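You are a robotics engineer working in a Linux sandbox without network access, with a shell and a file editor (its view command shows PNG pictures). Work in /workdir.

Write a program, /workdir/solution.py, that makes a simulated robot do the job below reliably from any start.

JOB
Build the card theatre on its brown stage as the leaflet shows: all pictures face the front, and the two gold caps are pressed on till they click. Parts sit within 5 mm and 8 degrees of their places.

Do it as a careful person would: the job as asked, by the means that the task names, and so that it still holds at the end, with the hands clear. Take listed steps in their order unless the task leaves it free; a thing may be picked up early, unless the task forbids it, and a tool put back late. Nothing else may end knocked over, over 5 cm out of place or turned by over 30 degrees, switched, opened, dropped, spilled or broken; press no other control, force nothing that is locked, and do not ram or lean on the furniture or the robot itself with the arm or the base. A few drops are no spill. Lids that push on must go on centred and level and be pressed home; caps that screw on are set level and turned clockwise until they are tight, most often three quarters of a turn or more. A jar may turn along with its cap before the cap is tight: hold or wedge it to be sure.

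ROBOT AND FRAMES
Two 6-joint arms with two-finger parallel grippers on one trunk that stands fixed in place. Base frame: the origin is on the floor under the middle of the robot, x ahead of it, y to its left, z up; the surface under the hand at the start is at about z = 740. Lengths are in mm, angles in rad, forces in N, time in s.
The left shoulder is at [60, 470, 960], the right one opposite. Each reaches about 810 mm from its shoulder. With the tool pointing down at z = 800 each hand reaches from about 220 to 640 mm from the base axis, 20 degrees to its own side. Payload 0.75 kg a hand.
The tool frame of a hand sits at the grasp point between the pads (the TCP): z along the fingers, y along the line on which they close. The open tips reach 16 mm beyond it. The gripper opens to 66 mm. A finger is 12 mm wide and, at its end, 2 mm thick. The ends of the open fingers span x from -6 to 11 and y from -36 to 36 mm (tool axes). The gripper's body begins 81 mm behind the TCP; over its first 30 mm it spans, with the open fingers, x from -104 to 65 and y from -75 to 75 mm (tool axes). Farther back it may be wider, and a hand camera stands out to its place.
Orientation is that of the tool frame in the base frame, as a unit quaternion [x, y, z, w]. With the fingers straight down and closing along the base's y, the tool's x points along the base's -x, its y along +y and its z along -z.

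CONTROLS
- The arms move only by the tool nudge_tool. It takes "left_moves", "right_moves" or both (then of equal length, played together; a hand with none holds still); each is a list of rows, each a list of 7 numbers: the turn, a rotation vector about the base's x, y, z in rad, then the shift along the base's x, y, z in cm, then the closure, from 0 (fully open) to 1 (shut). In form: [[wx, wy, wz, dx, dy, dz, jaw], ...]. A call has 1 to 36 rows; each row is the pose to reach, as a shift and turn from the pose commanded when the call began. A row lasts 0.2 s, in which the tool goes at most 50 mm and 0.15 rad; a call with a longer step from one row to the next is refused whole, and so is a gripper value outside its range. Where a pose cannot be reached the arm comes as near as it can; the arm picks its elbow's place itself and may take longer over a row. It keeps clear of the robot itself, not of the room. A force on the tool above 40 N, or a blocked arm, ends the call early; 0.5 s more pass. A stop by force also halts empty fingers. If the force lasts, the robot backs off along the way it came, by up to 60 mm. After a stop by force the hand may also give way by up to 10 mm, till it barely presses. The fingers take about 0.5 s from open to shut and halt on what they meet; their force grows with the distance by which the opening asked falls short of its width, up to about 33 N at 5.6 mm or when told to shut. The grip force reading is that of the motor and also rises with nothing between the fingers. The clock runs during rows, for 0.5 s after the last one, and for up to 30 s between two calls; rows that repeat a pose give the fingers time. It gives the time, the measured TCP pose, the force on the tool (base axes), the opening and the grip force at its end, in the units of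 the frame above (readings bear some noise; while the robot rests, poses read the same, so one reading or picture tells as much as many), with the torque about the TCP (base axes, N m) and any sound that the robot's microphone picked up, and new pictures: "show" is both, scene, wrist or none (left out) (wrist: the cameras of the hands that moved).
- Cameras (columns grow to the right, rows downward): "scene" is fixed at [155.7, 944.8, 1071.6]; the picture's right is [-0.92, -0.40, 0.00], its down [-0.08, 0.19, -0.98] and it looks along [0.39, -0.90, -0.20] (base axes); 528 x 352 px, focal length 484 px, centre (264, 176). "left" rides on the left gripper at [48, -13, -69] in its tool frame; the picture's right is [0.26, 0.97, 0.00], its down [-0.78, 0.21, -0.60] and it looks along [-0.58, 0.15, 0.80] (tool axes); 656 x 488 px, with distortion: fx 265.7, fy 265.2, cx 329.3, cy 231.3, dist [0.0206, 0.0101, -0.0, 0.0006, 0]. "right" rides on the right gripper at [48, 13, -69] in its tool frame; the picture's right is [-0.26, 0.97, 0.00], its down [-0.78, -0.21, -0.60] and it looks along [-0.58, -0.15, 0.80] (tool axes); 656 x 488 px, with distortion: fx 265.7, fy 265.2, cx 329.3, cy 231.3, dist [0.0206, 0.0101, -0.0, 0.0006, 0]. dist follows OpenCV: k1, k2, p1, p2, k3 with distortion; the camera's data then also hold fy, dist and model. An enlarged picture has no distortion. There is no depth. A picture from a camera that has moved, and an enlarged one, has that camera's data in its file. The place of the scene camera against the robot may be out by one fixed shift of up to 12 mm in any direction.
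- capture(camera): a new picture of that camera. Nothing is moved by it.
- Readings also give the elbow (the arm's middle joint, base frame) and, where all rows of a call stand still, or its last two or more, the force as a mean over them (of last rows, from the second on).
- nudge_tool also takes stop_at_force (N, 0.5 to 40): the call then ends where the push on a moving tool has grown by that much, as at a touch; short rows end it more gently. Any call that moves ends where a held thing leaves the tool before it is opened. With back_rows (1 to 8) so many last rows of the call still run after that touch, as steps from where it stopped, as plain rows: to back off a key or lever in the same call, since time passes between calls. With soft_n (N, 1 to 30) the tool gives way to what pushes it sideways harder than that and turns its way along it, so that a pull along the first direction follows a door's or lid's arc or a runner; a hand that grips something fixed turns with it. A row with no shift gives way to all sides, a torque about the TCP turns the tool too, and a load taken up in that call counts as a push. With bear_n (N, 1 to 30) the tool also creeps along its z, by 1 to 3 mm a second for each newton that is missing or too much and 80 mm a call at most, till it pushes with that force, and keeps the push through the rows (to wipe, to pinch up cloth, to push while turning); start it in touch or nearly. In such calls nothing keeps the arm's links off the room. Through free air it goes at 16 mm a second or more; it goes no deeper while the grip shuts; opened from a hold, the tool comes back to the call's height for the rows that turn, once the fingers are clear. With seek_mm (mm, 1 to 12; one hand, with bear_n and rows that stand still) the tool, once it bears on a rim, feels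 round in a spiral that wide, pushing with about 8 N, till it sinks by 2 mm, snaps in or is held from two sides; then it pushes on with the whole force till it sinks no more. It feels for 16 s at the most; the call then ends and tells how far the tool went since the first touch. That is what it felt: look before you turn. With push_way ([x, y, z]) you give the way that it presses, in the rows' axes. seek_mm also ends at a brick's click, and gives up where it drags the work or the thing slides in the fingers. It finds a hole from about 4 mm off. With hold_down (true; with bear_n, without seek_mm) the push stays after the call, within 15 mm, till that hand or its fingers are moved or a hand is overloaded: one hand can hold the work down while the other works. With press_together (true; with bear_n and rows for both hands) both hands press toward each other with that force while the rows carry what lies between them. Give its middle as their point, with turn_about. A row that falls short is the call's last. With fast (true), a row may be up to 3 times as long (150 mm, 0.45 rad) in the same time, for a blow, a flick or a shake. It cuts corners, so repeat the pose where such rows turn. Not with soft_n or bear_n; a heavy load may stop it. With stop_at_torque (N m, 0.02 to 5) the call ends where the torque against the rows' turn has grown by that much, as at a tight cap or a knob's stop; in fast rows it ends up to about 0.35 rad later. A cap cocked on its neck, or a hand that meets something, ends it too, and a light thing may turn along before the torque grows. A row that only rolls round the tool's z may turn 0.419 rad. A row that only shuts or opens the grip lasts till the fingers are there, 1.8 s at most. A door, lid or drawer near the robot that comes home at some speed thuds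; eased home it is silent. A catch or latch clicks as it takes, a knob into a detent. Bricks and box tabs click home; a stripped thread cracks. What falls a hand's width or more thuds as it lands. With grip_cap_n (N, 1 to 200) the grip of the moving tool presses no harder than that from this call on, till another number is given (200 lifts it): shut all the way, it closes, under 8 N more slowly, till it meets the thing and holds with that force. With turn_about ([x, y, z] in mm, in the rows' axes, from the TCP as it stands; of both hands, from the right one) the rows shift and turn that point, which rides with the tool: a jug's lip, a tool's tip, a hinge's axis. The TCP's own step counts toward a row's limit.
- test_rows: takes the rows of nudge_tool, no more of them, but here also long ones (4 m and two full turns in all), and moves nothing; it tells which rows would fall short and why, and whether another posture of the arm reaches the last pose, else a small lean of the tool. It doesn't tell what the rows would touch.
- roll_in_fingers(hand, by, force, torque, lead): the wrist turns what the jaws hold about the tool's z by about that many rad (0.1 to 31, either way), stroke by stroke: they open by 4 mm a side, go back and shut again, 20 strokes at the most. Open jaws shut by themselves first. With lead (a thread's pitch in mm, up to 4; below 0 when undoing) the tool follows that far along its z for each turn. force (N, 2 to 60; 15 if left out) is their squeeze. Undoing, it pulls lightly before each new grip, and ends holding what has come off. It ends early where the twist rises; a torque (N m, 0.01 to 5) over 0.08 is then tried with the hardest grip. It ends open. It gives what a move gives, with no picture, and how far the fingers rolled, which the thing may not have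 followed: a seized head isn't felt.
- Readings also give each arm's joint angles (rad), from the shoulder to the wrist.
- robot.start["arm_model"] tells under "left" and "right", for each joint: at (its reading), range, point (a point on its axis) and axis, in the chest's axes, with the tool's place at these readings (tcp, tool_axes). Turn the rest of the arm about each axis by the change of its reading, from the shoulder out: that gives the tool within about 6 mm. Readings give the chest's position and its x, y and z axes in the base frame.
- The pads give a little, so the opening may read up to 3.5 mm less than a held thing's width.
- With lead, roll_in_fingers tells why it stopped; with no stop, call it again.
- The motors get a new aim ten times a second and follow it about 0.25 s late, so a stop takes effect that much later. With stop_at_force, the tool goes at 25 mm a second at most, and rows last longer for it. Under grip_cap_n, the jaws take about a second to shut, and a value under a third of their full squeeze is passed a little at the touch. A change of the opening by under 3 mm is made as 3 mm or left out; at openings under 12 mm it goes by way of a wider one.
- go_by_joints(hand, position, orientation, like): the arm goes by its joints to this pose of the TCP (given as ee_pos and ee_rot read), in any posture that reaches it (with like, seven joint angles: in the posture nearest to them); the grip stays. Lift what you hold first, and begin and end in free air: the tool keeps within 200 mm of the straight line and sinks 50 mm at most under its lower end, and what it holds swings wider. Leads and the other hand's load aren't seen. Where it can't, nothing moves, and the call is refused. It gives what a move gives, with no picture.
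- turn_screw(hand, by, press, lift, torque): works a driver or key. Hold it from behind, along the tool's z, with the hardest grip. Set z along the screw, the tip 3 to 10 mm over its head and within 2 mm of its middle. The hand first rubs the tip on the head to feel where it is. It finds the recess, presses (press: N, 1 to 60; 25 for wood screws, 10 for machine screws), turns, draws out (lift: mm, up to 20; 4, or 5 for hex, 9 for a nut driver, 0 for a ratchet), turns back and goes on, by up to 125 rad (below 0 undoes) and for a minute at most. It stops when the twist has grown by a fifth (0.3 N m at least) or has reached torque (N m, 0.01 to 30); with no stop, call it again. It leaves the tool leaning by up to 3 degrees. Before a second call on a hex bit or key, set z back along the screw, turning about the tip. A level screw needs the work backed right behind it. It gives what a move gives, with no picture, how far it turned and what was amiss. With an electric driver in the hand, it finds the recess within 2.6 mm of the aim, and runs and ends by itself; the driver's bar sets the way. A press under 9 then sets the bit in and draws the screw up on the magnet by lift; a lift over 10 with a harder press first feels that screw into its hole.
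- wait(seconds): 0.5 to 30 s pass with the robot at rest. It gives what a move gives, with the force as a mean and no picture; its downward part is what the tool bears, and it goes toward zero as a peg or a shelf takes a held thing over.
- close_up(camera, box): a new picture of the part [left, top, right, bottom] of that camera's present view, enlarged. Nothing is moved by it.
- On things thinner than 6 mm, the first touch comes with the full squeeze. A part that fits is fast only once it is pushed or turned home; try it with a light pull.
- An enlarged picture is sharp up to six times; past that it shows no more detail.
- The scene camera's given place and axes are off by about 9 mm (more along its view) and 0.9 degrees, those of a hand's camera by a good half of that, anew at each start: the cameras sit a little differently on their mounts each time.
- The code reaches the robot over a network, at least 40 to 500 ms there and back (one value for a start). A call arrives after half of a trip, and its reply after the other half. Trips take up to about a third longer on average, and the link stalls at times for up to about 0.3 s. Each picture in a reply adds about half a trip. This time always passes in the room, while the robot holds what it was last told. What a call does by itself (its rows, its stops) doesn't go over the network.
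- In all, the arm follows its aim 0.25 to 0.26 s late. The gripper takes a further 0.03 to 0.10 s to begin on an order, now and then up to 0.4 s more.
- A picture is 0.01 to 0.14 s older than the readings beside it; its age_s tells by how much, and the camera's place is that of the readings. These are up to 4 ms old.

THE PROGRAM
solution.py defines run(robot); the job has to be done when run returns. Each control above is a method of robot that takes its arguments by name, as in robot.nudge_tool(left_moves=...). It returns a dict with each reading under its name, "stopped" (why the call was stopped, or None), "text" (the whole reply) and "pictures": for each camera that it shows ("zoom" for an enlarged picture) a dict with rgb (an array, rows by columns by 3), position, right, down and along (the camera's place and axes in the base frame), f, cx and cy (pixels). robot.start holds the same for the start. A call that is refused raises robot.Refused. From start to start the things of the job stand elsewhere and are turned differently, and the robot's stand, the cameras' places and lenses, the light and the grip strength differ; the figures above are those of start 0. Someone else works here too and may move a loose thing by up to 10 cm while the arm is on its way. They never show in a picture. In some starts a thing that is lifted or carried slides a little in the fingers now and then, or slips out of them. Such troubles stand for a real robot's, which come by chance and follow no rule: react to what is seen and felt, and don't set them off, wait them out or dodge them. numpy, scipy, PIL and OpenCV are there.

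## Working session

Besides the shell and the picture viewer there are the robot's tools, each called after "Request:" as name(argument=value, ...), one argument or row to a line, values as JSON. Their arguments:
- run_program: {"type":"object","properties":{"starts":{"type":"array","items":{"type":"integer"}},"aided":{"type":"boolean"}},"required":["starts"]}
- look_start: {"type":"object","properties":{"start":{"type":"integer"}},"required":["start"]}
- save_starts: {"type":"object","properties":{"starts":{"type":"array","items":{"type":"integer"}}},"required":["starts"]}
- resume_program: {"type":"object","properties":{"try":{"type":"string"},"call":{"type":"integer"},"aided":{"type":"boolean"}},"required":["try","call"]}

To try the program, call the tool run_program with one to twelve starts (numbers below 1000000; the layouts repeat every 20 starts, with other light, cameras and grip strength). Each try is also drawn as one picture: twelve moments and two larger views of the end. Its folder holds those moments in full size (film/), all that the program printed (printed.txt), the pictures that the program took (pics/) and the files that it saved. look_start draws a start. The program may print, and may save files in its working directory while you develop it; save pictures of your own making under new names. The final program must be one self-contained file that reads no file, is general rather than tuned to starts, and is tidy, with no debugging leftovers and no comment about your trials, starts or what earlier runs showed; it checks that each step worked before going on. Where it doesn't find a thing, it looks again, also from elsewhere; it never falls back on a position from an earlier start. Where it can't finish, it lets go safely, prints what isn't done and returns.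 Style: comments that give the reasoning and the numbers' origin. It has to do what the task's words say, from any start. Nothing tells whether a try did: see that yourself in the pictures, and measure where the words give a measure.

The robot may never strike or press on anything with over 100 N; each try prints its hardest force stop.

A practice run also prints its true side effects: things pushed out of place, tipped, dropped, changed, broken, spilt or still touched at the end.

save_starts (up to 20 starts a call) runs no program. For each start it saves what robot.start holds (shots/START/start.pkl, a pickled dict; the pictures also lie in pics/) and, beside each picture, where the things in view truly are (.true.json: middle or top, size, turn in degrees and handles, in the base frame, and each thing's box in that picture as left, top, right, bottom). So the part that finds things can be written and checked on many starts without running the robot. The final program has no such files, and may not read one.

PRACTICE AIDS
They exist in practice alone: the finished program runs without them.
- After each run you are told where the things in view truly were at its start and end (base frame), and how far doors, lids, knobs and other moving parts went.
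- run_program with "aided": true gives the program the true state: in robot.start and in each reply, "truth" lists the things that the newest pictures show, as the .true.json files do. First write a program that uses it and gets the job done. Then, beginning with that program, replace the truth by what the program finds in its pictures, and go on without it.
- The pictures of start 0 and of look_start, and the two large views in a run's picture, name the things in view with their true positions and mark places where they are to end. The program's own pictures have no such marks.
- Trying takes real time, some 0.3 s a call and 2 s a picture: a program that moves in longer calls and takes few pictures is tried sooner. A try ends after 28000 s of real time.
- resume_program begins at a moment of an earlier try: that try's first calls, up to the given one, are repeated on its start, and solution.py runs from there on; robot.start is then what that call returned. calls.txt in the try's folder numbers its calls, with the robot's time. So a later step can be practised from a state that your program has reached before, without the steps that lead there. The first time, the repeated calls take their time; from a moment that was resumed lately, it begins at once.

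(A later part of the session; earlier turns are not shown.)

```bash
cd /workdir && wc -l src/* && cat src/60_job.py
```

```text
   124 src/10_geometry.py
   141 src/20_kit.py
   323 src/25_parts.py
   252 src/30_vision.py
   112 src/40_arm.py
   168 src/45_hand.py
   449 src/50_scene.py
   165 src/55_plan.py
   467 src/60_job.py
  2201 total

# ----------------------------------------------------------------------------------------------
# The job
# ----------------------------------------------------------------------------------------------

class Job(Scene):

    def persist(self, step, *arguments):
        """Do a step, and after a setback try it again in another way."""
        for attempts_left in range(5, -1, -1):
            try:
                step(*arguments)
                self.retrying = False
                return
            except (Setback, self.robot.Refused) as trouble:
                if not attempts_left:
                    raise
                print(f"Trying again: {trouble}")
                self.retrying = True
                self.recover()

    def build(self, part):
        """Bring a part to its place, from wherever it is now."""
        if not any(hand.load for hand in self.hands):
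            # A setback may have come after the part went in.
            if part.pose is not None and part.in_place(part.pose):
                return self.check(part, min(self.hands, key=lambda hand: hand.stretch(part.goal)))
            self.find(part)
        hand = self.fetch(part)
        if isinstance(part, Cap):
            self.press_on(hand)
            self.check(part, hand)
        else:
            self.slide_in(self.carry(hand))
            self.check(part, hand.other)

    # ---- taking

    def find(self, part):
        if isinstance(part, Cap):
            self.find_cap(part)
        elif part.pose is None:
            self.find_cards()
        if part.pose is None:
            raise Setback(f"the {part.name} isn't to be seen")

    def fetch(self, part):
        """Get a part into the hand that is to put it in, and return that hand."""
        holds = plan(self, part)
        if not holds[0].hand.load:
            self.take(holds[0])
        for giving, taking in zip(holds, holds[1:]):
            self.pass_over(giving, taking)
        return holds[-1].hand

    def take(self, hold):
        """Look at a part from close by, since someone may have moved it, then grasp and lift it."""
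        hand, part = hold.hand, hold.part
        self.make_way(hand, hold.taking)
        hand.jaw = 0
        self.travel(hand, self.outlook(hold))
        self.look(hand)
        views = [self.picture(hand, apply(part.pose, part.points))]
        fit = self.fit_standing(part, part.pose, views) if isinstance(part, Card) else self.fit_cap(part.pose, views)
        if fit.share < 0.5:
            part.pose = None
            raise Setback(f"the {part.name} is no longer where it was")
        part.pose = pose(fit.pose[:3, 3]) if hold.askew else fit.pose
        shift = apply(part.pose, hold.pinch) - apply(hold.taking, PINCH)
        if np.linalg.norm(shift) > 18:
            raise Setback(f"the {part.name} stands farther aside than it seemed")
        hand.open_to(hold.opening)
        self.reach_down(hand, shifted(hold.taking, shift))
        self.grasp(hold)
        if isinstance(part, Card):
            self.draw_out(hold)
        # A card may have turned in the fingers, with its far end still in the slot.
        self.rise(hand, np.clip(0.6 * np.abs(part.points[:, 1] - hold.pinch[1]).max(), 25, 45) + 60 * hold.askew)

    @staticmethod
    def draw_out(hold):
        """Pull a card out of the rack. It jams unless it is kept upright, and askew fingers press it toward the robot.

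        Until it is free, such fingers can't shut, and it lies against the end of the front one.
        """
        hand, card, start = hold.hand, hold.part, hold.hand.tool

        def raised(mm):
            upright = card.pose[0, 3] + max(hand.gap - card.thickness, 0) / 2
            return shifted(start, (upright - apply(start, PINCH)[0] if hold.askew else 0, 0, mm))

        hand.move([raised(mm) for mm in np.linspace(0, SLOT_DEPTH, 5)], insist=0.9)
        for _ in range(12):
            height = hand.tool[2, 3] - start[2, 3]
            if height > SLOT_DEPTH - 4 and hand.gap < card.thickness + 0.3:
                hand.grip = card.between_fingers(hand.grip)
                return
            hand.move([raised(height + 4)] * 2, insist=0.9)
        hand.relax()
        hand.load = None
        raise Setback(f"the {card.name} sticks in the rack")

    def outlook(self, hold):
        """A pose close to the grip from which the hand sees the part; a card shows its picture only to the front."""
        hand, part = hold.hand, hold.part
        if isinstance(part, Cap):
            return self.clear_above(hand, shifted(hold.taking, 30 * EZ), 14)
        for skew in (30, 20, 10, 0):
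            for up in (0, 15, 30):
                T = part.pose @ hold.grip @ SKEWING[hand.sign][skew] @ pose(-(40 + 30 * self.whim()) * EZ)
                T = hand.drawn_in(shifted(T, (2 * skew - 65, 0, up)))
                room = min(self.room(hand, T, hand.other.balls()), self.clearance(hand.balls(T, hand.body(20))))
                if room > 14 and hand.joints_for(T)[4] > 0.4:
                    return T
        return self.viewpoint(hand, part, part.pose, [hand.other.balls()])

    def reach_down(self, hand, T):
        above = self.clear_above(hand, shifted(T, 12 * EZ), 9)
        self.travel(hand, above)
        hand.settle_at(above, 2)
        hand.go_straight(shifted(T, 2 * EZ), 5)
        hand.settle_at(T, 1)

    @staticmethod
    def grasp(hold):
        hand, part = hold.hand, hold.part
        hand.open_to(0)
        pinch = apply(inv(part.pose) @ hand.tool, PINCH)
        at_brink = isinstance(part, Card) and np.linalg.norm(pinch - hold.pinch) > 4.5 and part.outside(pinch) > -4
        if hand.gap < 0.4 * part.thickness or at_brink:
            raise Setback(f"the {hand.side} hand missed the {part.name}")
        hand.load, hand.grip, hand.doubt = part, inv(hand.tool) @ part.pose, 0.15

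    def rise(self, hand, mm):
        hand.go_straight(hand.drawn_in(shifted(hand.tool, mm * EZ)))

    def withdraw(self, hand):
        hand.go_straight(self.clear_above(hand, hand.tool, 9))

    def pass_over(self, giving, taking):
        """Pass a card from hand to hand, upright and in front of the chest."""
        part, giver, taker = giving.part, giving.hand, taking.hand
        T = inv(self.calibration.kit_pose()) @ pose((400, 0, MAT_HEIGHT + 130))
        self.stand_aside(taker)
        self.travel(giver, self.clear_above(giver, T @ inv(giver.grip), 30))
        self.watch(taker, part, giver.tool @ giver.grip, [giver.tool])
        self.review(giving)
        taker.jaw = 1 - (part.opening + 6) / OPENING
        back = pose(-(25 + np.ptp(part.points[:, 2]) / 10 - part.outside(taking.pinch)) * EZ)
        self.travel(taker, giver.tool @ giver.grip @ taking.grip @ back)
        taker.settle_at(giver.tool @ giver.grip @ taking.grip @ back, 2)
        taker.go_straight(giver.tool @ giver.grip @ taking.grip, 5)
        taker.settle_at(giver.tool @ giver.grip @ taking.grip, 1)
        part.pose = giver.tool @ giver.grip
        self.grasp(taking)
        giver.open_to(part.opening + 6)
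        giver.load = None
        giver.go_straight(giver.tool @ pose(-50 * EZ))
        self.stand_aside(giver)

    # ---- putting in

    def watch(self, viewer, part, T, tools):
        """Send the free hand to where it sees a part at the pose T, clear of the other one at these poses."""
        hand, before = viewer.other, viewer.other.tool
        self.travel(viewer, self.viewpoint(viewer, part, T, [hand.balls(tool) for tool in tools]))
        if hand.load and np.linalg.norm(step_between(before, hand.tool)[:3]) > 20:
            self.travel(hand, before)
        viewer.open_to(OPENING)
        view = self.look(viewer)
        self.track_stage(view)
        return view

    def sways(self, view):
        """How far toward the back the tops of the two walls stand."""
        walls = [part for part in self.parts if isinstance(part, Wall)]
        for wall in walls:
            fit = self.fit_standing(wall, wall.goal, [view])
            if fit.share > 0.5:
                wall.pose = fit.pose
        return [apply(wall.pose, (WALL_HEIGHT - NOTCH_DEPTH) * EZ)[0] - wall.goal[0, 3] for wall in walls]

    def note_sway(self, part, view):
        backdrop, arch = self.sways(view)
        part.sway = backdrop if isinstance(part, Rail) else (backdrop + arch) / 2

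    def measure(self, hand, closely=False):
        """See how the part lies in the fingers, and return its pose. closely: also from the hand's own camera."""
        part = hand.load
        hand.rest_a_moment()
        points = apply(hand.tool @ hand.grip, part.points)
        views = [self.picture(hand.other, np.r_[points, points - 10 * EZ])] + ([self.picture(hand)] if closely else [])
        for view in views:
            self.locate(view.hand, view)
        fit = self.fit_held(hand, views[:1])
        if fit.share < 0.5:
            fit = self.fit_held(hand, [self.look(hand.other)])
        if fit.share < 0.5:
            raise Setback(f"the {part.name} isn't to be seen in the fingers")
        hand.grip, hand.doubt = inv(hand.tool) @ fit.pose, 0.0
        return fit.pose

    def review(self, planned, closely=False):
        """Measure a hold in free air. The other hand has left 40 mm of room for the one that was planned."""
        hand = planned.hand
        self.measure(hand, closely)
        hold = Hold(self, hand, planned.part, inv(hand.grip))
        shift = np.linalg.norm(hand.to_wrist(hold.placing) - hand.to_wrist(planned.placing))
        out_of_reach = hand.stretch(planned.placing) < hand.UTMOST + 2 < hand.stretch(hold.placing)
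        if shift > 28 or out_of_reach or hold.insecure and not planned.insecure:
            raise Setback(f"the {planned.part.name} has shifted in the fingers")
        return hold

    def carry(self, hand):
        """Bring a hand's part to a few mm above its place, under the other hand's eye."""
        part = hand.load
        hold = Hold(self, hand, part, inv(hand.grip))
        self.make_way(hand, hold.placing)
        self.travel(hand, self.clear_above(hand, hold.tool_for(25), 10))
        view = self.watch(hand.other, part, part.above_goal(3, hold.lean), [hold.placing, hand.tool])
        if isinstance(part, RoofCard):
            self.note_sway(part, view)
        hold = self.review(hold)
        above = self.clear_above(hand, hold.tool_for(16), 8)
        self.travel(hand, above)
        hand.settle_at(above, 2)
        hand.go_straight(hold.tool_for(7), 5)
        return self.review(hold, True)

    def lower(self, hold, depth):
        """Line the part up with its place and sink it in. Returns whether it went in, going by the readings.

        A slot's mouth is narrower than the arm can hit. So a part lands 2 mm short of it and is drawn across it
        under a light push (the arm gives 2 mm to a newton), first away from the shoulder, the way that the push
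        alone would make it slide. A card that is wedged would lift the stage, so that is never drawn back.
        """
        hand, part = hold.hand, hold.part
        across = unit(hand.to_wrist(hand.tool) * [1, 1, 0]) if isinstance(part, Cap) else part.slotted * EX
        landing = -2 * across + part.slotted * hand.sign * 0.7 * EY

        def off():
            return part.off_mouth(hand.tool @ hand.grip)

        def at(shift, height):
            return shifted(hold.tool_for(height), shift)

        hand.steer(at(landing, 3), lambda: (np.abs(off() - landing - 3 * EZ) < (*part.play, 2)).all(), 10)
        hand.move([at(landing, height) for height in (2.5, -1, -3, -5.5)])
        way = [landing * 2 / 3, landing / 3] + [out * across for out in (0, 0.7, 1.4, 2.1, 2.8)]
        way += [] if hold.wedged else way[-2::-1]
        if not hand.creep([at(shift, -5.5) for shift in way], lambda: off()[:, 2].max() < -min(0.55 * depth, 3)):
            return False
        if not hold.wedged:
            hand.steer(hold.tool_for(-depth), lambda: -0.7 < off()[:, 2].mean() + depth < min(0.3 * depth, 2), 3)
        return True

    def gather_walls(self, hand):
        """Where the walls lean differently, a rail takes only one of them, and tips in the fingers. Raised off the
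        other one, which friction would drag along, it draws the first till they lean alike; there it is pushed home.
        """
        rail, start = hand.load, hand.tool
        ends = apply(start @ hand.grip, rail.ends) - rail.goal[:3, 3]
        hand.settle_at(shifted(start, 3 * EZ), 1.2)
        backdrop, arch = self.sways(self.look(hand.other))
        rail.sway = backdrop if ends[ends[:, 2].argmax(), 0] > 0 else arch
        shift = rail.sway - ends[:, 0].mean()
        hand.go_straight(shifted(start, (shift, 0, 3)), 2)
        hand.settle_at(shifted(start, (shift, 0, 3)), 1.2)
        hand.creep([shifted(start, (shift, 0, -down)) for down in (2, 5, 8, 11)],
                   lambda: hand.tool[2, 3] < start[2, 3] - 3)

    def slide_in(self, hold):
        """Lower a card until the other hand sees both of its ends in their place, and only then let go."""
        hand, part = hold.hand, hold.part
        # Close above its slot, a card's foot may merge with a stripe of its own colour, so the height is varied.
        for height in (7, 14, 7, 20, 10, 7):
            depth = part.sinks(hold.lean)
            enough = NOTCH_DEPTH + 2 if isinstance(part, Rail) else 1.4 if hold.wedged else depth / 2
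            self.lower(hold, depth)
            off = part.off_mouth(self.measure(hand, True))
            if isinstance(part, Rail) and -enough < off[:, 2].max() < -part.bevel:
                self.gather_walls(hand)
                off = part.off_mouth(self.measure(hand, True))
            if off[:, 2].max() < -enough and np.abs(off[:, 0]).max() < 2 * part.play[0] + 1:
                break
            self.rise(hand, height - off[:, 2].min())
            if isinstance(part, RoofCard):
                self.note_sway(part, self.look(hand.other))
            hold = self.review(hold, True)
            hand.go_straight(hold.tool_for(6), 5)
        else:
            raise Setback(f"the {part.name} doesn't go in")
        hand.relax()
        # That may have let a wedged card's foot rise out of the slot's mouth.
        hand.creep([shifted(hold.tool_for(-down), -0.7 * EX) for down in (2.5, 4, 5.5)],
                   lambda: part.off_mouth(hand.tool @ hand.grip)[:, 2].max() < -1.2)
        hand.load, part.pose = None, part.above_goal(-part.entry)
        if hold.wedged:
            self.let_upright(hold)
        else:
            hand.open_to(part.opening)
        self.withdraw(hand)

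    def let_upright(self, hold):
        """Once it is free, a wedged card stands up and drops in.

        One that leans more than the slot's bevel (25 degrees) would fall over, so the front finger first pushes it up.
        """
        hand, card, start = hold.hand, hold.part, hold.hand.tool
        least = 5 + 0.12 * hold.pinch[2] + 10 * hold.lean
        if hold.lean < 24.5 * DEG:
            self.open_wide(hold, least)
            if hold.lean < 18 * DEG:
                return
            fit = self.fit_built(card, [self.look(hand.other, apply(start @ hand.grip, card.points))])
            if fit.share < 0.6 or step_between(fit.pose, card.goal)[4] < 20 * DEG:
                return
        x, _, z = apply(inv(card.above_goal(0)) @ start, PINCH - np.sign(start[0, 1]) * least / 2 * EY)
        to_go = -card.thickness / 2 - z * np.tan(14 * DEG) - x
        hand.open_to(least)
        hand.move(line_to(start, hand.drawn_in(shifted(start, to_go * EX), hand.STRETCH), 4, 0.04))
        self.open_wide(hold, least + 8)

    def open_wide(self, hold, least):
        """Get the rear finger out of the way of a card that stands up, as far as the front one has room."""
        hand, card = hold.hand, hold.part
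        wanted = 7 + 10 * hold.lean - 2.2 * apply(inv(card.goal) @ hand.tool, PINCH)[0]
        gap = round(least)
        while gap < min(wanted, OPENING) and self.clearance(hand.balls(body=hand.body(gap + 1)), card) > 1:
            gap += 1
        hand.open_to(gap)

    def press_on(self, hand):
        """Set a cap on its peg and press harder and harder until it clicks.

        A firm push beside the hole would turn it between the fingertips, so it first has to sink under a light one.
        """
        cap, taken_at = hand.load, hand.load.pose @ inv(hand.grip)
        hold = Hold(self, hand, cap, inv(hand.grip))
        self.make_way(hand, hold.placing)
        self.travel(hand, self.clear_above(hand, hold.tool_for(16), 8))
        for _ in range(6):
            hand.go_straight(hold.tool_for(5), 5)
            view = self.look(hand)
            self.track_stage(view)
            guesses = [hand.tool @ shifted(cap.between_fingers(hand.grip), x * EX) for x in (0, -2, 2)]
            fit = max((self.fit_cap(T, [view], (1, 1, 0.6)) for T in guesses), key=Fit.worth)
            if fit.share > 0.5:
                hand.grip = inv(hand.tool) @ fit.pose
            if self.lower(hold, 4):
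                start = hand.tool
                for force in (18, 24, 30):
                    hand.send([hand.aim] * 10, bear_n=force, push_way=[0, 0, -1])
                    clicked = "snap" in hand.heard() or "click" in hand.heard()
                    hand.set_aim()
                    if clicked:
                        hand.open_to(cap.opening)
                        hand.load, cap.pose = None, cap.goal
                        return self.rise(hand, 35)
                    if np.linalg.norm(step_between(start, hand.tool)[:2]) > 5:
                        break
                break
        # Back on the mat it stands level again.
        self.rise(hand, 25)
        self.reach_down(hand, shifted(taken_at, EZ))
        hand.open_to(cap.opening)
        hand.load = None
        raise Setback(f"the {cap.name} doesn't click")

    def check(self, part, viewer):
        """See that a part is in its place. If it doesn't seem so, look again from elsewhere."""
        seen = None
        for again in range(3):
            if again:
                self.retrying = True
                self.stand_aside(viewer.other)
                self.watch(viewer, part, part.pose, [viewer.other.tool])
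            views = [self.look(viewer, apply(part.pose, part.points))]
            fit = (self.fit_built(part, views) if isinstance(part, Card)
                   else self.fit_cap(part.goal, views, (0.5, 0.5, 3)))
            if fit.share > 0.6 and fit.found > 15:
                seen = fit.pose
                if part.in_place(seen):
                    part.pose, part.built = seen, True
                    return
        part.pose = seen
        raise Setback(f"the {part.name} isn't in its place")

    def straighten_roof(self):
        """Leaning walls shift the roof by 6 mm. Within 2 mm of upright they stand by themselves."""
        arch = next(part for part in self.parts if part.name == "arch")
        holds = [Hold(self, hand, arch, *grip) for hand in self.hands for grip in arch.grips(hand.sign)]
        _, hold = next(by_cost([h for h in holds if h.pinch[2] > WALL_HEIGHT - 20], Hold.cost_to_take), (0, None))
        if not hold:
            raise Setback("no hand gets at the arch's top")
        hand, viewer = hold.hand, hold.hand.other
        upright = shifted(hold.taking, apply(arch.goal, hold.pinch) - apply(hold.taking, PINCH))
        self.make_way(hand, upright)
        hand.jaw = 1 - 24 / OPENING
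        self.travel(hand, self.clear_above(hand, shifted(upright, 30 * EZ), 14))
        view = self.watch(viewer, arch, arch.goal, [upright, hand.tool])
        for allowed in (1.5, 1.8, 2.1, 2.5, 3):
            if abs(self.sways(view)[1]) < allowed:
                return
            self.reach_down(hand, upright)
            hand.open_to(3.5)
            for _ in range(4):
                sway = self.sways(self.look(viewer))[1]
                if abs(sway) < 0.9:
                    break
                hand.settle_at(shifted(hand.tool, -sway * EX), 0.6)
            hand.open_to(24)
            hand.go_straight(self.clear_above(hand, shifted(upright, 30 * EZ), 14))
            view = self.look(viewer)
        raise Setback("the roof doesn't stay straight")

    def recover(self):
        """After a setback: take stock of what the hands hold, and get them into free air."""
        for hand in self.hands:
            hand.rest_a_moment()
            hand.set_aim()
            if hand.load and hand.gap < 0.4 * hand.load.thickness:
                # What is lost over its place is looked for there first.
                over_place = np.abs(hand.load.off_mouth(hand.tool @ hand.grip)).max() < 30
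                hand.load.pose, hand.load = hand.load.goal if over_place else None, None
            if not hand.load:
                hand.open_to(min(max(hand.gap, Card.opening), OPENING))
            with contextlib.suppress(Setback):
                self.withdraw(hand)

    def lay_down(self, hand):
        """Set a part that can't be built in on the free mat before the stage, a card leaning so that it lies down."""
        leans = (30, 15, 5, -15) if isinstance(hand.load, Card) else (0,)
        T = max((pose((-105, 0, 2), rot_y(-lean * DEG)) @ inv(hand.grip) for lean in leans), key=hand.at_ease)
        self.make_way(hand, T)
        self.reach_down(hand, T)
        hand.open_to(Cap.opening)
        hand.load = None
        self.withdraw(hand)

    def finish(self):
        """Leave nothing in the hands, and take them away from the work."""
        for hand in self.hands:
            try:
                if hand.load:
                    self.persist(self.lay_down, hand)
                self.persist(self.stand_aside, hand)
            except (Setback, self.robot.Refused) as trouble:
                print(f"The {hand.side} hand isn't clear of the work: {trouble}.")


def run(robot):
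    job = Job(robot)
    try:
        job.find_kit()
        job.persist(job.find_cards)
        for part in job.parts:
            job.persist(job.build, part)
        job.persist(job.straighten_roof)
        print("The theatre is built.")
    except (Setback, robot.Refused) as trouble:
        # Later steps would cover the missing part, so the work ends here.
        missing = [part.name for part in job.parts if not part.built]
        print(f"Stopped, because {trouble}. Not done: {', '.join(missing) or 'straightening the roof'}.")
        with contextlib.suppress(robot.Refused):
            job.recover()
    job.finish()
```

```bash
cd /workdir && cat src/50_scene.py
```

```text
# ----------------------------------------------------------------------------------------------
# The scene: where everything is, what is in the way, and how to look at it
# ----------------------------------------------------------------------------------------------

class Scene:
    # Space to keep out of, as blocks: the leaflet behind the board and whatever stands beside it.
    AROUND = [(215, 600, -260, 260, 290), (-400, 600, 440, 900, 75), (-400, 600, -900, -440, 75)]
    # The deck that carries the arms, in the base frame.
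    DECK = (-400, 190, -700, 700, 835)
    # A card leans by up to 3 degrees in its slot.
    SLOT_LEANS = np.linspace(-2.5, 2.5, 5) * DEG

    def __init__(self, robot):
        self.robot, self.parts, self.rng = robot, leaflet(), np.random.default_rng(0)
        self.calibration = Calibration()
        self.hands = [Hand(robot, side, self.calibration) for side in ("left", "right")]
        self.hands[0].other, self.hands[1].other = self.hands[::-1]
        self.stage, self.surveyed, self.retrying = np.eye(4), False, False

    def whim(self):
        """0 at first, then a random number up to 1, so that a new attempt doesn't repeat the one that failed."""
        return self.rng.random() * self.retrying

    def whereabouts(self, but=None):
        """The parts that have been found, with their present poses."""
        held = {hand.load: hand.tool @ hand.grip for hand in self.hands if hand.load}
        return [(part, held.get(part, part.pose)) for part in self.parts if part.pose is not None and part is not but]

    # ---- room to move

    def clearance(self, balls, but=None):
        """The least distance from these balls to the kit, its surroundings and all parts but one."""
        def to_blocks(points, blocks):
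            b = np.array(blocks, float)[:, None]
            beyond = np.maximum(np.maximum(b[..., 0:4:2] - points[:, :2], points[:, :2] - b[..., 1:4:2]), 0)
            return np.sqrt((beyond ** 2).sum(2) + np.maximum(points[:, 2] - b[..., 4], 0) ** 2).min(0)

        unseen = [] if self.surveyed else [(*rack[:4], WALL_HEIGHT + 5) for rack in RACKS]
        points = balls[:, :3]
        room = np.minimum(to_blocks(points, BLOCKS + self.AROUND + unseen), points[:, 2])
        room = np.minimum(room, to_blocks(apply(self.calibration.kit_pose(), points), [self.DECK]))
        least = (room - balls[:, 3]).min()
        for part, T in self.whereabouts(but):
            least = min(least, (part.distance(apply(inv(T), points)) - balls[:, 3]).min())
        return least

    def room(self, hand, T, other):
        """The least distance from a hand and its load, at the pose T, to anything else."""
        balls = hand.balls(T, hand.laden_body())
        return min(self.clearance(balls, hand.load), gap_between(balls, other) - 15) if hand.at_ease(T) else -99

    def clear_above(self, hand, T, room):
        """The lowest pose above T that has this much room."""
        other = hand.other.balls()
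        for up in range(0, 240, 4):
            above = hand.drawn_in(shifted(T, up * EZ))
            if self.room(hand, above, other) >= room:
                return above
        raise Setback(f"the {hand.side} hand has no room")

    def free_lean(self, part):
        """How far a card can lean over its slot before it lies on those in front of it, when they have given way."""
        least = np.pi / 2
        for card in self.parts:
            if part.slotted and card.slotted and card.built and card.goal[0, 3] < part.goal[0, 3] - 10:
                given_way = card.goal @ pose(rotation=rot_y(self.SLOT_LEANS[0]))
                points = apply(inv(part.above_goal(0)) @ given_way, card.points)
                x, _, z = points[part.outside(points) < 0].T
                least = np.arctan2(-x - card.thickness - 1.5, z).min(initial=least)
        return least

    def travel(self, hand, goal):
        """Go to a pose. Where there is no way, first the other hand and then this one stands aside."""
        for first in (None, hand.other, hand):
            if first:
                self.stand_aside(first)
            rows = self.route(hand, goal)
            if rows:
                return hand.move(rows)
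        raise Setback(f"the {hand.side} hand has no free way")

    def stand_aside(self, hand):
        aside = pose((350, 380 * hand.sign, 1080), rot_z(-hand.sign * 45 * DEG) @ FINGERS_DOWN)
        hand.move(self.route(hand, inv(self.calibration.kit_pose()) @ aside))

    def make_way(self, hand, T):
        """Get the other hand away from a pose and from the space above it."""
        if any(gap_between(hand.balls(shifted(T, shift), hand.laden_body()), hand.other.balls()) < 40
               for shift in ((0, 0, 0), (-35, 0, 50), (-15, 0, 110))):
            self.stand_aside(hand.other)

    def route(self, hand, goal, margin=16):
        """Poses along the shortest of some detours, upward and toward the robot, that has room all along."""
        start, room = hand.tool, functools.partial(self.room, hand, other=hand.other.balls())
        ends, best = [(start[:3, 3], room(start)), (goal[:3, 3], room(goal))], (-0.5, [], [])
        top = max(start[2, 3], goal[2, 3])
        detours = [(up, back) for up in (0, 20, 45, 75, 110, 150) for back in (0, 40, 100, 180)]
        for detour in [None] + sorted(detours, key=lambda d: d[0] + 0.6 * d[1]):
            corners = [start, goal]
            if detour:
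                corners[1:1] = [shifted(T, (top + detour[0] - T[2, 3]) * EZ) for T in corners]
                middle = moved(corners[1], step_between(corners[1], corners[2]) / 2)
                corners.insert(2, shifted(middle, -detour[1] * EX))
            path = [hand.drawn_in(T) for A, B in zip(corners, corners[1:]) for T in line_to(A, B, 9, 0.04)]
            rooms, spare = [], 0
            for T in path:
                rooms.append(room(T))
                # Near the ends there can be no more room than the ends have.
                need = min([margin] + [r - 1.5 + 0.15 * np.linalg.norm(T[:3, 3] - p) for p, r in ends])
                spare = min(spare, (rooms[-1] - need) / (abs(need) + 4))
                if spare <= best[0]:
                    break
            if spare > best[0]:
                best = spare, path, rooms
            if spare == 0:
                break
        _, path, rooms = best
        # The arm cuts corners by about one row's length, so rows are short where room is scarce.
        rows, i = [], -1
        while i < len(path) - 1:
            i = min(i + int(np.clip(min(rooms[max(i - 1, 0):i + 6]) / 11, 1, 3)), len(path) - 1)
            rows.append(path[i])
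        return rows

    # ---- looking

    def hidden(self, hand, eye, points, but=None, other=None):
        """Which points this hand's camera can't see from the eye."""
        hidden = behind_blocks(eye, points) | behind_balls(eye, points, hand.other.balls() if other is None else other)
        for part, T in self.whereabouts(but):
            hidden |= part.hides(apply(inv(T), eye), apply(inv(T), points))
        return hidden

    def picture(self, hand, points=None):
        """A new picture, enlarged to these points if given."""
        if points is None:
            view = View(self.robot.capture(camera=hand.side)["pictures"][hand.side])
        else:
            at, size = hand.lens.project(apply(inv(hand.tool @ hand.mount), points)), hand.lens.size
            half = size * np.clip(((np.ptp(at, axis=0) + 40) / size).max(), 0.25, 0.8) / 2
            middle = np.clip((at.min(0) + at.max(0)) / 2, half, size - half)
            box = np.r_[middle - half, middle + half].astype(int).tolist()
            view = View(self.robot.close_up(camera=hand.side, box=box)["pictures"]["zoom"])
        view.mask_fingers(hand.mount, hand.gap)
        view.place, view.hand = hand.tool @ hand.mount, hand
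        return view

    def look(self, hand, points=None):
        hand.rest_a_moment()
        view = self.picture(hand, points)
        self.locate(hand, view)
        return view

    def kit_sights(self, hand, view, T):
        """The kit's edges that a view can show, if the kit is at about this pose in the camera's frame."""
        edges = copy.copy(KIT_EDGES)
        edges.point = np.where(ON_STAGE[:, None], apply(self.stage, edges.point), edges.point)
        edges = edges.pick(view.shows(view.project(apply(T, edges.point)), -60))
        return [(view, np.eye(4), edges.pick(~self.hidden(hand, inv(T)[:3, 3], edges.point)))]

    def fit_kit(self, hand, view, T):
        """Fit the kit with no help from the readings. Its many parallel lines trap a fit, so that is shaken loose."""
        spread, fits = np.array([5, 5, 8, 0.02, 0.02, 0.02]), []
        for shake in [0] + [1] * 15:
            start = T @ moved(np.eye(4), shake * spread * self.rng.standard_normal(6))
            fits.append(Fit(self.kit_sights(hand, view, start), start, np.diag(0.1 / spread ** 2), (12, 6, 3, 1.5)))
            T = max(fits, key=Fit.worth).pose
        return max(fits, key=Fit.worth)

    def locate(self, hand, view, start=None):
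        """Find the camera's pose from the kit's edges, and learn from it. Returns whether that worked."""
        c = self.calibration
        guess = inv(hand.true_pose(c.state) @ hand.mount)
        H = np.array([step_between(guess, inv(hand.true_pose(c.state + 1e-5 * e) @ hand.mount)) / 1e-5
                      for e in np.eye(len(c.state))]).T
        rest = H[:, hand.own][:, 6:] * c.REST
        expected = H @ c.covariance @ H.T + rest @ rest.T
        firmness = np.linalg.inv(expected)
        start = inv(view.place) if start is None else start
        sights = self.kit_sights(hand, view, start)
        fit = Fit(sights, guess, firmness, (6, 3, 1.5), start)
        for _ in range(12):
            if fit.share > 0.7 or fit.expected < 60:
                break
            start = moved(guess, np.linalg.cholesky(expected) @ self.rng.standard_normal(6))
            other = Fit(sights, guess, firmness, (12, 6, 3, 1.5), start)
            fit = other if other.found * other.share > 1.25 * fit.found * fit.share else fit
        step = step_between(guess, fit.pose)
        if fit.share < 0.55 or fit.found < 60 or step @ firmness @ step > 100:
            return False
        gain = c.covariance @ H.T @ firmness
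        c.state = c.state + gain @ step
        c.covariance = c.covariance - gain @ (expected - np.linalg.inv(fit.firmness)) @ gain.T
        view.place, model = inv(fit.pose), hand.true_pose(c.state)
        hand.rest, hand.rest_at = step_between(model, view.place @ inv(hand.mount)), model[:3, 3]
        return True

    def track_stage(self, view):
        """Between its cleats the stage can shift by a millimetre and turn by 3 degrees, more than a slot forgives."""
        seen = ~self.hidden(view.hand, view.place[:3, 3], KIT_EDGES.point)
        board = Fit([(view, view.place, KIT_EDGES.pick(seen & ~ON_STAGE))], np.eye(4),
                    firmness_about(np.eye(4), view.place, (1, 1, 1), (0.3, 0.3, 0.3)), (6, 3, 1.5))
        sights = [(view, inv(board.pose) @ view.place, KIT_EDGES.pick(seen & ON_STAGE))]
        firmness = firmness_about(self.stage, self.stage, (0.3, 0.3, 0.001), (0.001, 0.001, 0.2))
        stage = Fit(sights, self.stage, firmness, (3, 1.5))
        for turn in np.arange(-4, 4.1, 0.8) * DEG if stage.share < 0.75 else ():
            other = Fit(sights, turn_about(np.mean(CLEATS[2][:2]) * EX, turn * EZ), firmness / 9, (6, 3, 1.5))
            stage = other if other.share > stage.share + 0.1 else stage
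        if board.found > 120 and board.share > 0.5 and stage.found > 100 and stage.share > 0.5:
            self.stage = stage.pose
            for part in self.parts:
                part.goal = self.stage @ part.on_stage

    def sights(self, part, T, views):
        """The part's edges that each view can show, if it is at about this pose."""
        sights = []
        for view in views:
            eye = view.place[:3, 3]
            edges = part.edges(apply(inv(T), eye))
            sights.append((view, view.place, edges.pick(~self.hidden(view.hand, eye, apply(T, edges.point), part))))
        return sights

    @staticmethod
    def facing(hand, target, azimuth, elevation, distance):
        """The tool pose whose camera has a target in the free part of its picture, just beside the fingers' ends."""
        sight = rot_z(azimuth) @ rot_y(elevation) @ EX
        R = rot_z(azimuth) @ rot_y(elevation + 17 * DEG - 90 * DEG) @ FINGERS_DOWN
        return pose(target - distance * sight - R @ hand.mount[:3, 3], R)

    def free_for(self, hand, T, others):
        """Whether a hand can look from a pose. A wrist that bends upward would have to flip on the way there."""
        balls, q = hand.balls(T, hand.body(OPENING)), hand.joints_for(T)
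        return (hand.at_ease(T) and abs(q[3]) < 1.3 + 0.4 * (q[4] > 0.7) and q[4] > 0.3
                and hand.stretch(T) < hand.STRETCH - 10 and self.clearance(balls) > 18
                and all(gap_between(balls, other) > 40 for other in others))

    def viewpoint(self, hand, part, T, others):
        """From where this hand sees most of a part at the pose T, while the other one is at others[0]."""
        front = np.arctan2(T[1, 0], T[0, 0]) if isinstance(part, Card) else 0
        best = (0, None)
        for azimuth in -hand.sign * np.arange(0, 76, 12.5) * DEG:
            for elevation in np.array([22, 32, 42, 50, 58]) * DEG:
                for distance in (170, 210, 260, 320, 390):
                    tool = self.facing(hand, apply(T, part.middle), azimuth, elevation, distance)
                    eye = apply(tool, hand.mount[:3, 3])
                    # The roof is fitted to the walls as they lean, so the arch has to show its picture too.
                    over_arch = isinstance(part, RoofCard) and eye[0] > STAGE_ROWS[0] - 35
                    if over_arch or distance < 2.3 * part.radius or not self.free_for(hand, tool, others):
                        continue
                    seen = 1 - self.hidden(hand, eye, apply(T, part.points), part, others[0]).mean()
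                    # From about 35 degrees aside, a card's shift and its lean both show.
                    slant = np.cos(1.6 * (abs(azimuth - front) - 33 * DEG)) * np.cos(elevation - 30 * DEG)
                    if isinstance(part, Card):
                        seen *= np.clip(-2.5 * unit(apply(inv(T), eye) - part.middle)[0], 0, 1) ** 2
                    worth = seen * slant / (distance + 150) * (1 + self.whim())
                    best = max(best, (worth, tool), key=lambda b: b[0])
                    break
        if best[1] is None:
            raise Setback(f"there is no view of the {part.name}")
        return best[1]

    # ---- finding things

    def find_kit(self):
        """Look over the table from high up with both hands, and calibrate their cameras on the way."""
        for hand in self.hands:
            hand.set_aim()
        for ahead, turn in ((15, 30), (28, 15), (5, 45), (20, 0)):
            for hand in sorted(self.hands, key=lambda h: h.sign * h.pose[1, 3]):
                R = rot_z(-hand.sign * turn * DEG) @ rot_y(-ahead * DEG) @ FINGERS_DOWN
                hand.follow(line_to(hand.pose, pose((310, 190 * hand.sign, 1070), R), 35, 0.12))
            if all([self.first_look(hand) for hand in self.hands]):
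                return
        raise Setback("the theatre's board isn't to be seen")

    def first_look(self, hand):
        """Find a camera's mount, and then the kit in its picture: by its colours first, and then by its edges."""
        hand.rest_a_moment()
        picture = self.robot.capture(camera=hand.side)["pictures"][hand.side]
        mount, share = find_mount(picture, hand.gap, hand.mount)
        if share < 0.75:
            return False
        hand.mount, c = mount, self.calibration
        view = View(picture)
        view.mask_fingers(mount, hand.gap)
        view.place = hand.tool @ mount
        first, to_camera = not c.state.any(), inv(hand.pose @ mount)
        rough = [inv(view.place)]
        if first:
            places = np.array([to_camera @ pose((x, y, MAT_HEIGHT), rot_z(a * DEG)) for x in range(330, 720, 15)
                               for y in range(-270, 271, 15) for a in (-20, -10, 0, 10, 20)])
            score = likeness(view, colour_features(cv2.GaussianBlur(view.rgb, (0, 0), 4)), places)
            rough = places[np.argsort(-score)[:12:4]]
        for kit in rough:
            fit = self.fit_kit(hand, view, match_colours(view, kit, self.rng))
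            if first:
                seen = inv(to_camera) @ fit.pose
                c.kit = pose((*seen[:2, 3], MAT_HEIGHT), rot_z(np.arctan2(seen[1, 0], seen[0, 0])))
            if fit.share > 0.68 and fit.found > 300 and self.locate(hand, view, fit.pose):
                return True
        return False

    def find_cards(self):
        """Look at each rack's front and rear rows, from more sides while cards are missing."""
        for ahead, azimuth, elevation in ((-75, 15, 50), (45, 20, 42), (-75, -15, 55), (45, -15, 50), (-60, 35, 45),
                                          (-60, 0, 62), (40, 0, 55)):
            for hand, rack in zip(self.hands, RACKS):
                target = np.array([ahead, np.mean(rack[2:4]), 40])
                stands = [self.facing(hand, target, hand.sign * azimuth * DEG, elevation * DEG, far)
                          for far in (280, 230)]
                stands = [T for T in stands if self.free_for(hand, T, [hand.other.balls()])]
                missing = [p for p in self.parts if isinstance(p, Card) and p.pose is None]
                if missing and stands:
                    self.travel(hand, stands[0])
                    view = self.look(hand)
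                    # The low roof cards are half hidden by the others. Of two twins, a rack holds that of its side.
                    for card in sorted(missing, key=lambda p: (isinstance(p, RoofCard), -hand.sign * p.goal[1, 3])):
                        self.search_rack(card, rack, view)
        self.surveyed = True

    def search_rack(self, card, rack, view):
        """Try a card at every free spot of a rack's slots; a likely one has to be borne out by an enlarged picture."""
        floor = RACK_TOP - SLOT_DEPTH
        taken = [(T[0, 3], T[1, 3], part.foot) for part, T in self.whereabouts()]
        spots = [(x, y, floor) for x in RACK_ROWS for y in np.arange(rack[2] + card.foot, rack[3] - card.foot, 1.5)
                 if not any(abs(x - a) < 20 and abs(y - b) < card.foot + foot for a, b, foot in taken)]
        if spots:
            places = np.array([pose(spot, rot_y(lean)) for spot in spots for lean in self.SLOT_LEANS])
            score = evidence(view, card.front.pick(card.front.point[:, 2] > SLOT_DEPTH + 2), places, 1.6)
            fit = self.best_fit(card, self.likeliest(card, places, score), [view], self.in_slot)
            if score.max() > 0.06 and fit.share > 0.45 and fit.found > 20:
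                fit = self.fit_standing(card, fit.pose, [self.picture(view.hand, apply(fit.pose, card.points))])
                if fit.share > 0.65 and fit.found > 60:
                    # A low card's lean can't be told, as its cut edge may pass for a part of its picture.
                    upright = pose(apply(fit.pose, card.middle) - card.middle)
                    card.pose = fit.pose if card.middle[2] > 20 else upright

    @staticmethod
    def in_slot(T, mm=0.3):
        return firmness_about(T, T @ pose(6 * EZ), (mm, 2, mm), (0.3, 1.5, 0.3))

    @staticmethod
    def likeliest(part, poses, score):
        """A few of many poses that score high and lie apart; waves, flags and notches repeat, so one won't do."""
        some, score = [], score.copy()
        corners = np.array([(0, part.radius, 0, 1), (0, -part.radius, 2 * part.middle[2], 1)]).T
        while len(some) < 4 and score.max() > -1:
            some.append(poses[score.argmax()])
            score[np.linalg.norm((poses - some[-1]) @ corners, axis=1).max(1) < 6] = -1
        return some

    def best_fit(self, part, starts, views, firmness):
        return max((Fit(self.sights(part, T, views), T, firmness(T), (4, 2, 1.5)) for T in starts), key=Fit.worth)

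    def fit_near(self, part, T, poses, views, firmness, blur=1.4):
        """Fit a part that is at T or at one of many poses round it."""
        _, _, edges = self.sights(part, T, views[:1])[0]
        poses = np.array(poses)
        score = evidence(views[0], edges, poses, blur) if len(edges.point) else np.zeros(len(poses))
        return self.best_fit(part, [T] + self.likeliest(part, poses, score), views, firmness)

    def fit_standing(self, card, T, views):
        """Fit a card in its slot. Failing that, look along the slot, and allow for a camera that is some mm out."""
        poses = [T @ turn_about(6 * EZ, lean * EY) for lean in self.SLOT_LEANS + np.arctan2(T[2, 0], T[2, 2])]
        fit = self.best_fit(card, poses, views, self.in_slot)
        for shifts in (np.outer(np.arange(-60, 61, 1.5), EY), np.mgrid[-4:5:2, -6:7:2, -4:5:2].reshape(3, -1).T):
            if fit.share < 0.8 and not card.built:
                others = [shifted(P, shift) for P in poses for shift in shifts]
                other = self.fit_near(card, T, others, views, lambda P: self.in_slot(P, 1.5))
                fit = other if other.worth() > 1.2 * fit.worth() else fit
        return fit

    def fit_built(self, part, views):
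        """Fit a part at or not quite down in its place; failing that, one that has also tipped over there."""
        T, fits = part.above_goal(-part.entry), []
        sways = np.arange(-9, 10, 1.5) - part.sway if isinstance(part, RoofCard) else [0]
        mm = (2.5, 1, 2) if isinstance(part, Bunting) else (0.4, 2, 2)
        tipped = min(part.entry / part.ends[0, 1] / 2, 15 * DEG) * np.linspace(-1, 1, 21 if part.slotted else 9)
        upright, leaning = np.arange(-4.5, 5, 1.5), np.arange(-36 if part.slotted else -9, 10, 1.5)
        heights = np.arange(0, part.entry + 1, 2)
        for leans, rolls, asides in ((upright, [0], [0]), (leaning, tipped, [0]), (upright, tipped, range(-18, 19, 3))):
            turns = np.array([turn_about(part.seat, (roll, lean * DEG, 0)) for lean in leans for roll in rolls])
            poses = np.array([shifted(T, (x, y, z)) for x in sways for y in asides for z in heights])
            fits.append(self.fit_near(part, T, (poses[:, None] @ turns).reshape(-1, 4, 4), views,
                                      lambda T: firmness_about(T, T @ pose(part.seat), mm, (1.5, 1.5, 0.4))))
            if fits[-1].share > 0.7:
                break
        return max(fits, key=Fit.worth)

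    def fit_held(self, hand, views):
        """Fit the part in a hand. It lies in the plane between the fingers, but may have slid and turned there."""
        part, pinch = hand.load, hand.tool @ pose(PINCH)
        T = hand.tool @ part.between_fingers(hand.grip)
        lever = np.linalg.norm(apply(T, part.points) - pinch[:3, 3], axis=1).max()
        fits = []
        for mm, degrees, pitch in ((6, 12, 2), (21, 36, 3.5), (20, 100, 5)):
            shifts = np.arange(-mm, mm + 1, pitch)
            turns = np.linspace(-1, 1, 2 * int(degrees * DEG * lever / pitch) + 3)
            poses = (pinch @ np.array([pose((x, 0, z)) for x in shifts for z in shifts])[:, None]
                     @ np.array([pose(rotation=rot_y(a * degrees * DEG)) for a in turns]) @ inv(pinch) @ T)
            fits.append(self.fit_near(part, T, poses.reshape(-1, 4, 4), views,
                                      lambda T: firmness_about(T, pinch, (3, 0.35, 3), (0.5, 3, 0.5)), 0.7 * pitch))
            if fits[-1].share > 0.75:
                break
        return max(fits, key=Fit.worth)

    def find_cap(self, cap):
        """Look over the board's front, from more places while no loose cap shows, and pick the nearest one."""
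        cap.pose = None
        hands = sorted(self.hands, key=lambda hand: hand.stretch(cap.goal))
        for target in ((-110, 0.7 * cap.goal[1, 3], 0), (-110, 110, 0), (-110, -110, 0), (20, 0, 0)):
            for hand in hands:
                stands = [self.facing(hand, np.array(target), -hand.sign * azimuth * DEG, 60 * DEG, far)
                          for azimuth in (15, 40) for far in (240, 300)]
                stands = [T for T in stands if self.free_for(hand, T, [hand.other.balls()])]
                if stands:
                    self.travel(hand, stands[0])
                    found = self.search_caps(self.look(hand))
                    if found:
                        cap.pose = min(found, key=lambda T: np.linalg.norm(T[:3, 3] - cap.goal[:3, 3]))
                        return

    def search_caps(self, view):
        """Poses of the loose caps that a view shows: gold spots that have a cap's outline."""
        x, y = np.meshgrid(np.arange(-260, 200, 2.0), np.arange(-260, 260, 2.0))
        ground = np.where(np.abs(x) < BOARD_DEPTH / 2, 0, -BOARD_THICKNESS)
        for x0, x1, y0, y1, top in BLOCKS:
            ground = np.where((x > x0) & (x < x1) & (y > y0) & (y < y1), top, ground)
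        points = np.stack([x, y, ground + Cap.middle[2]], -1)
        at = view.pixels(points)
        r, g, b = np.moveaxis(view.sample(at), -1, 0)
        gold = np.clip((g - b) / (g + 20) - 0.3, 0, 0.3) * (r > g) * view.shows(at)
        score = ndimage.gaussian_filter(gold, 2.2) - ndimage.gaussian_filter(gold, 7)
        peaks = np.argwhere((score == ndimage.maximum_filter(score, 9)) & (score > 0.04))
        found = []
        for i, j in sorted(peaks, key=lambda p: -score[tuple(p)])[:10]:
            if not any(part.hides(apply(inv(T), view.place[:3, 3]), apply(inv(T), points[i, j][None]))[0]
                       for part, T in self.whereabouts() if isinstance(part, Card) or part.built):
                fit = self.fit_cap(pose(points[i, j] - Cap.middle), [view])
                if fit.share > 0.65 and fit.found > 10:
                    found.append(fit.pose)
        return found

    def fit_cap(self, T, views, mm=(4, 4, 0.2)):
        """Fit a cap that is about so many mm off the pose T."""
        firmness = firmness_about(T, T, mm, (0.2, 0.2, 0.01))
        sights = [(view, view.place, self.parts[0].edges(apply(inv(T), view.place[:3, 3]))) for view in views]
        return Fit(sights, T, firmness, (6, 3, 2))
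```

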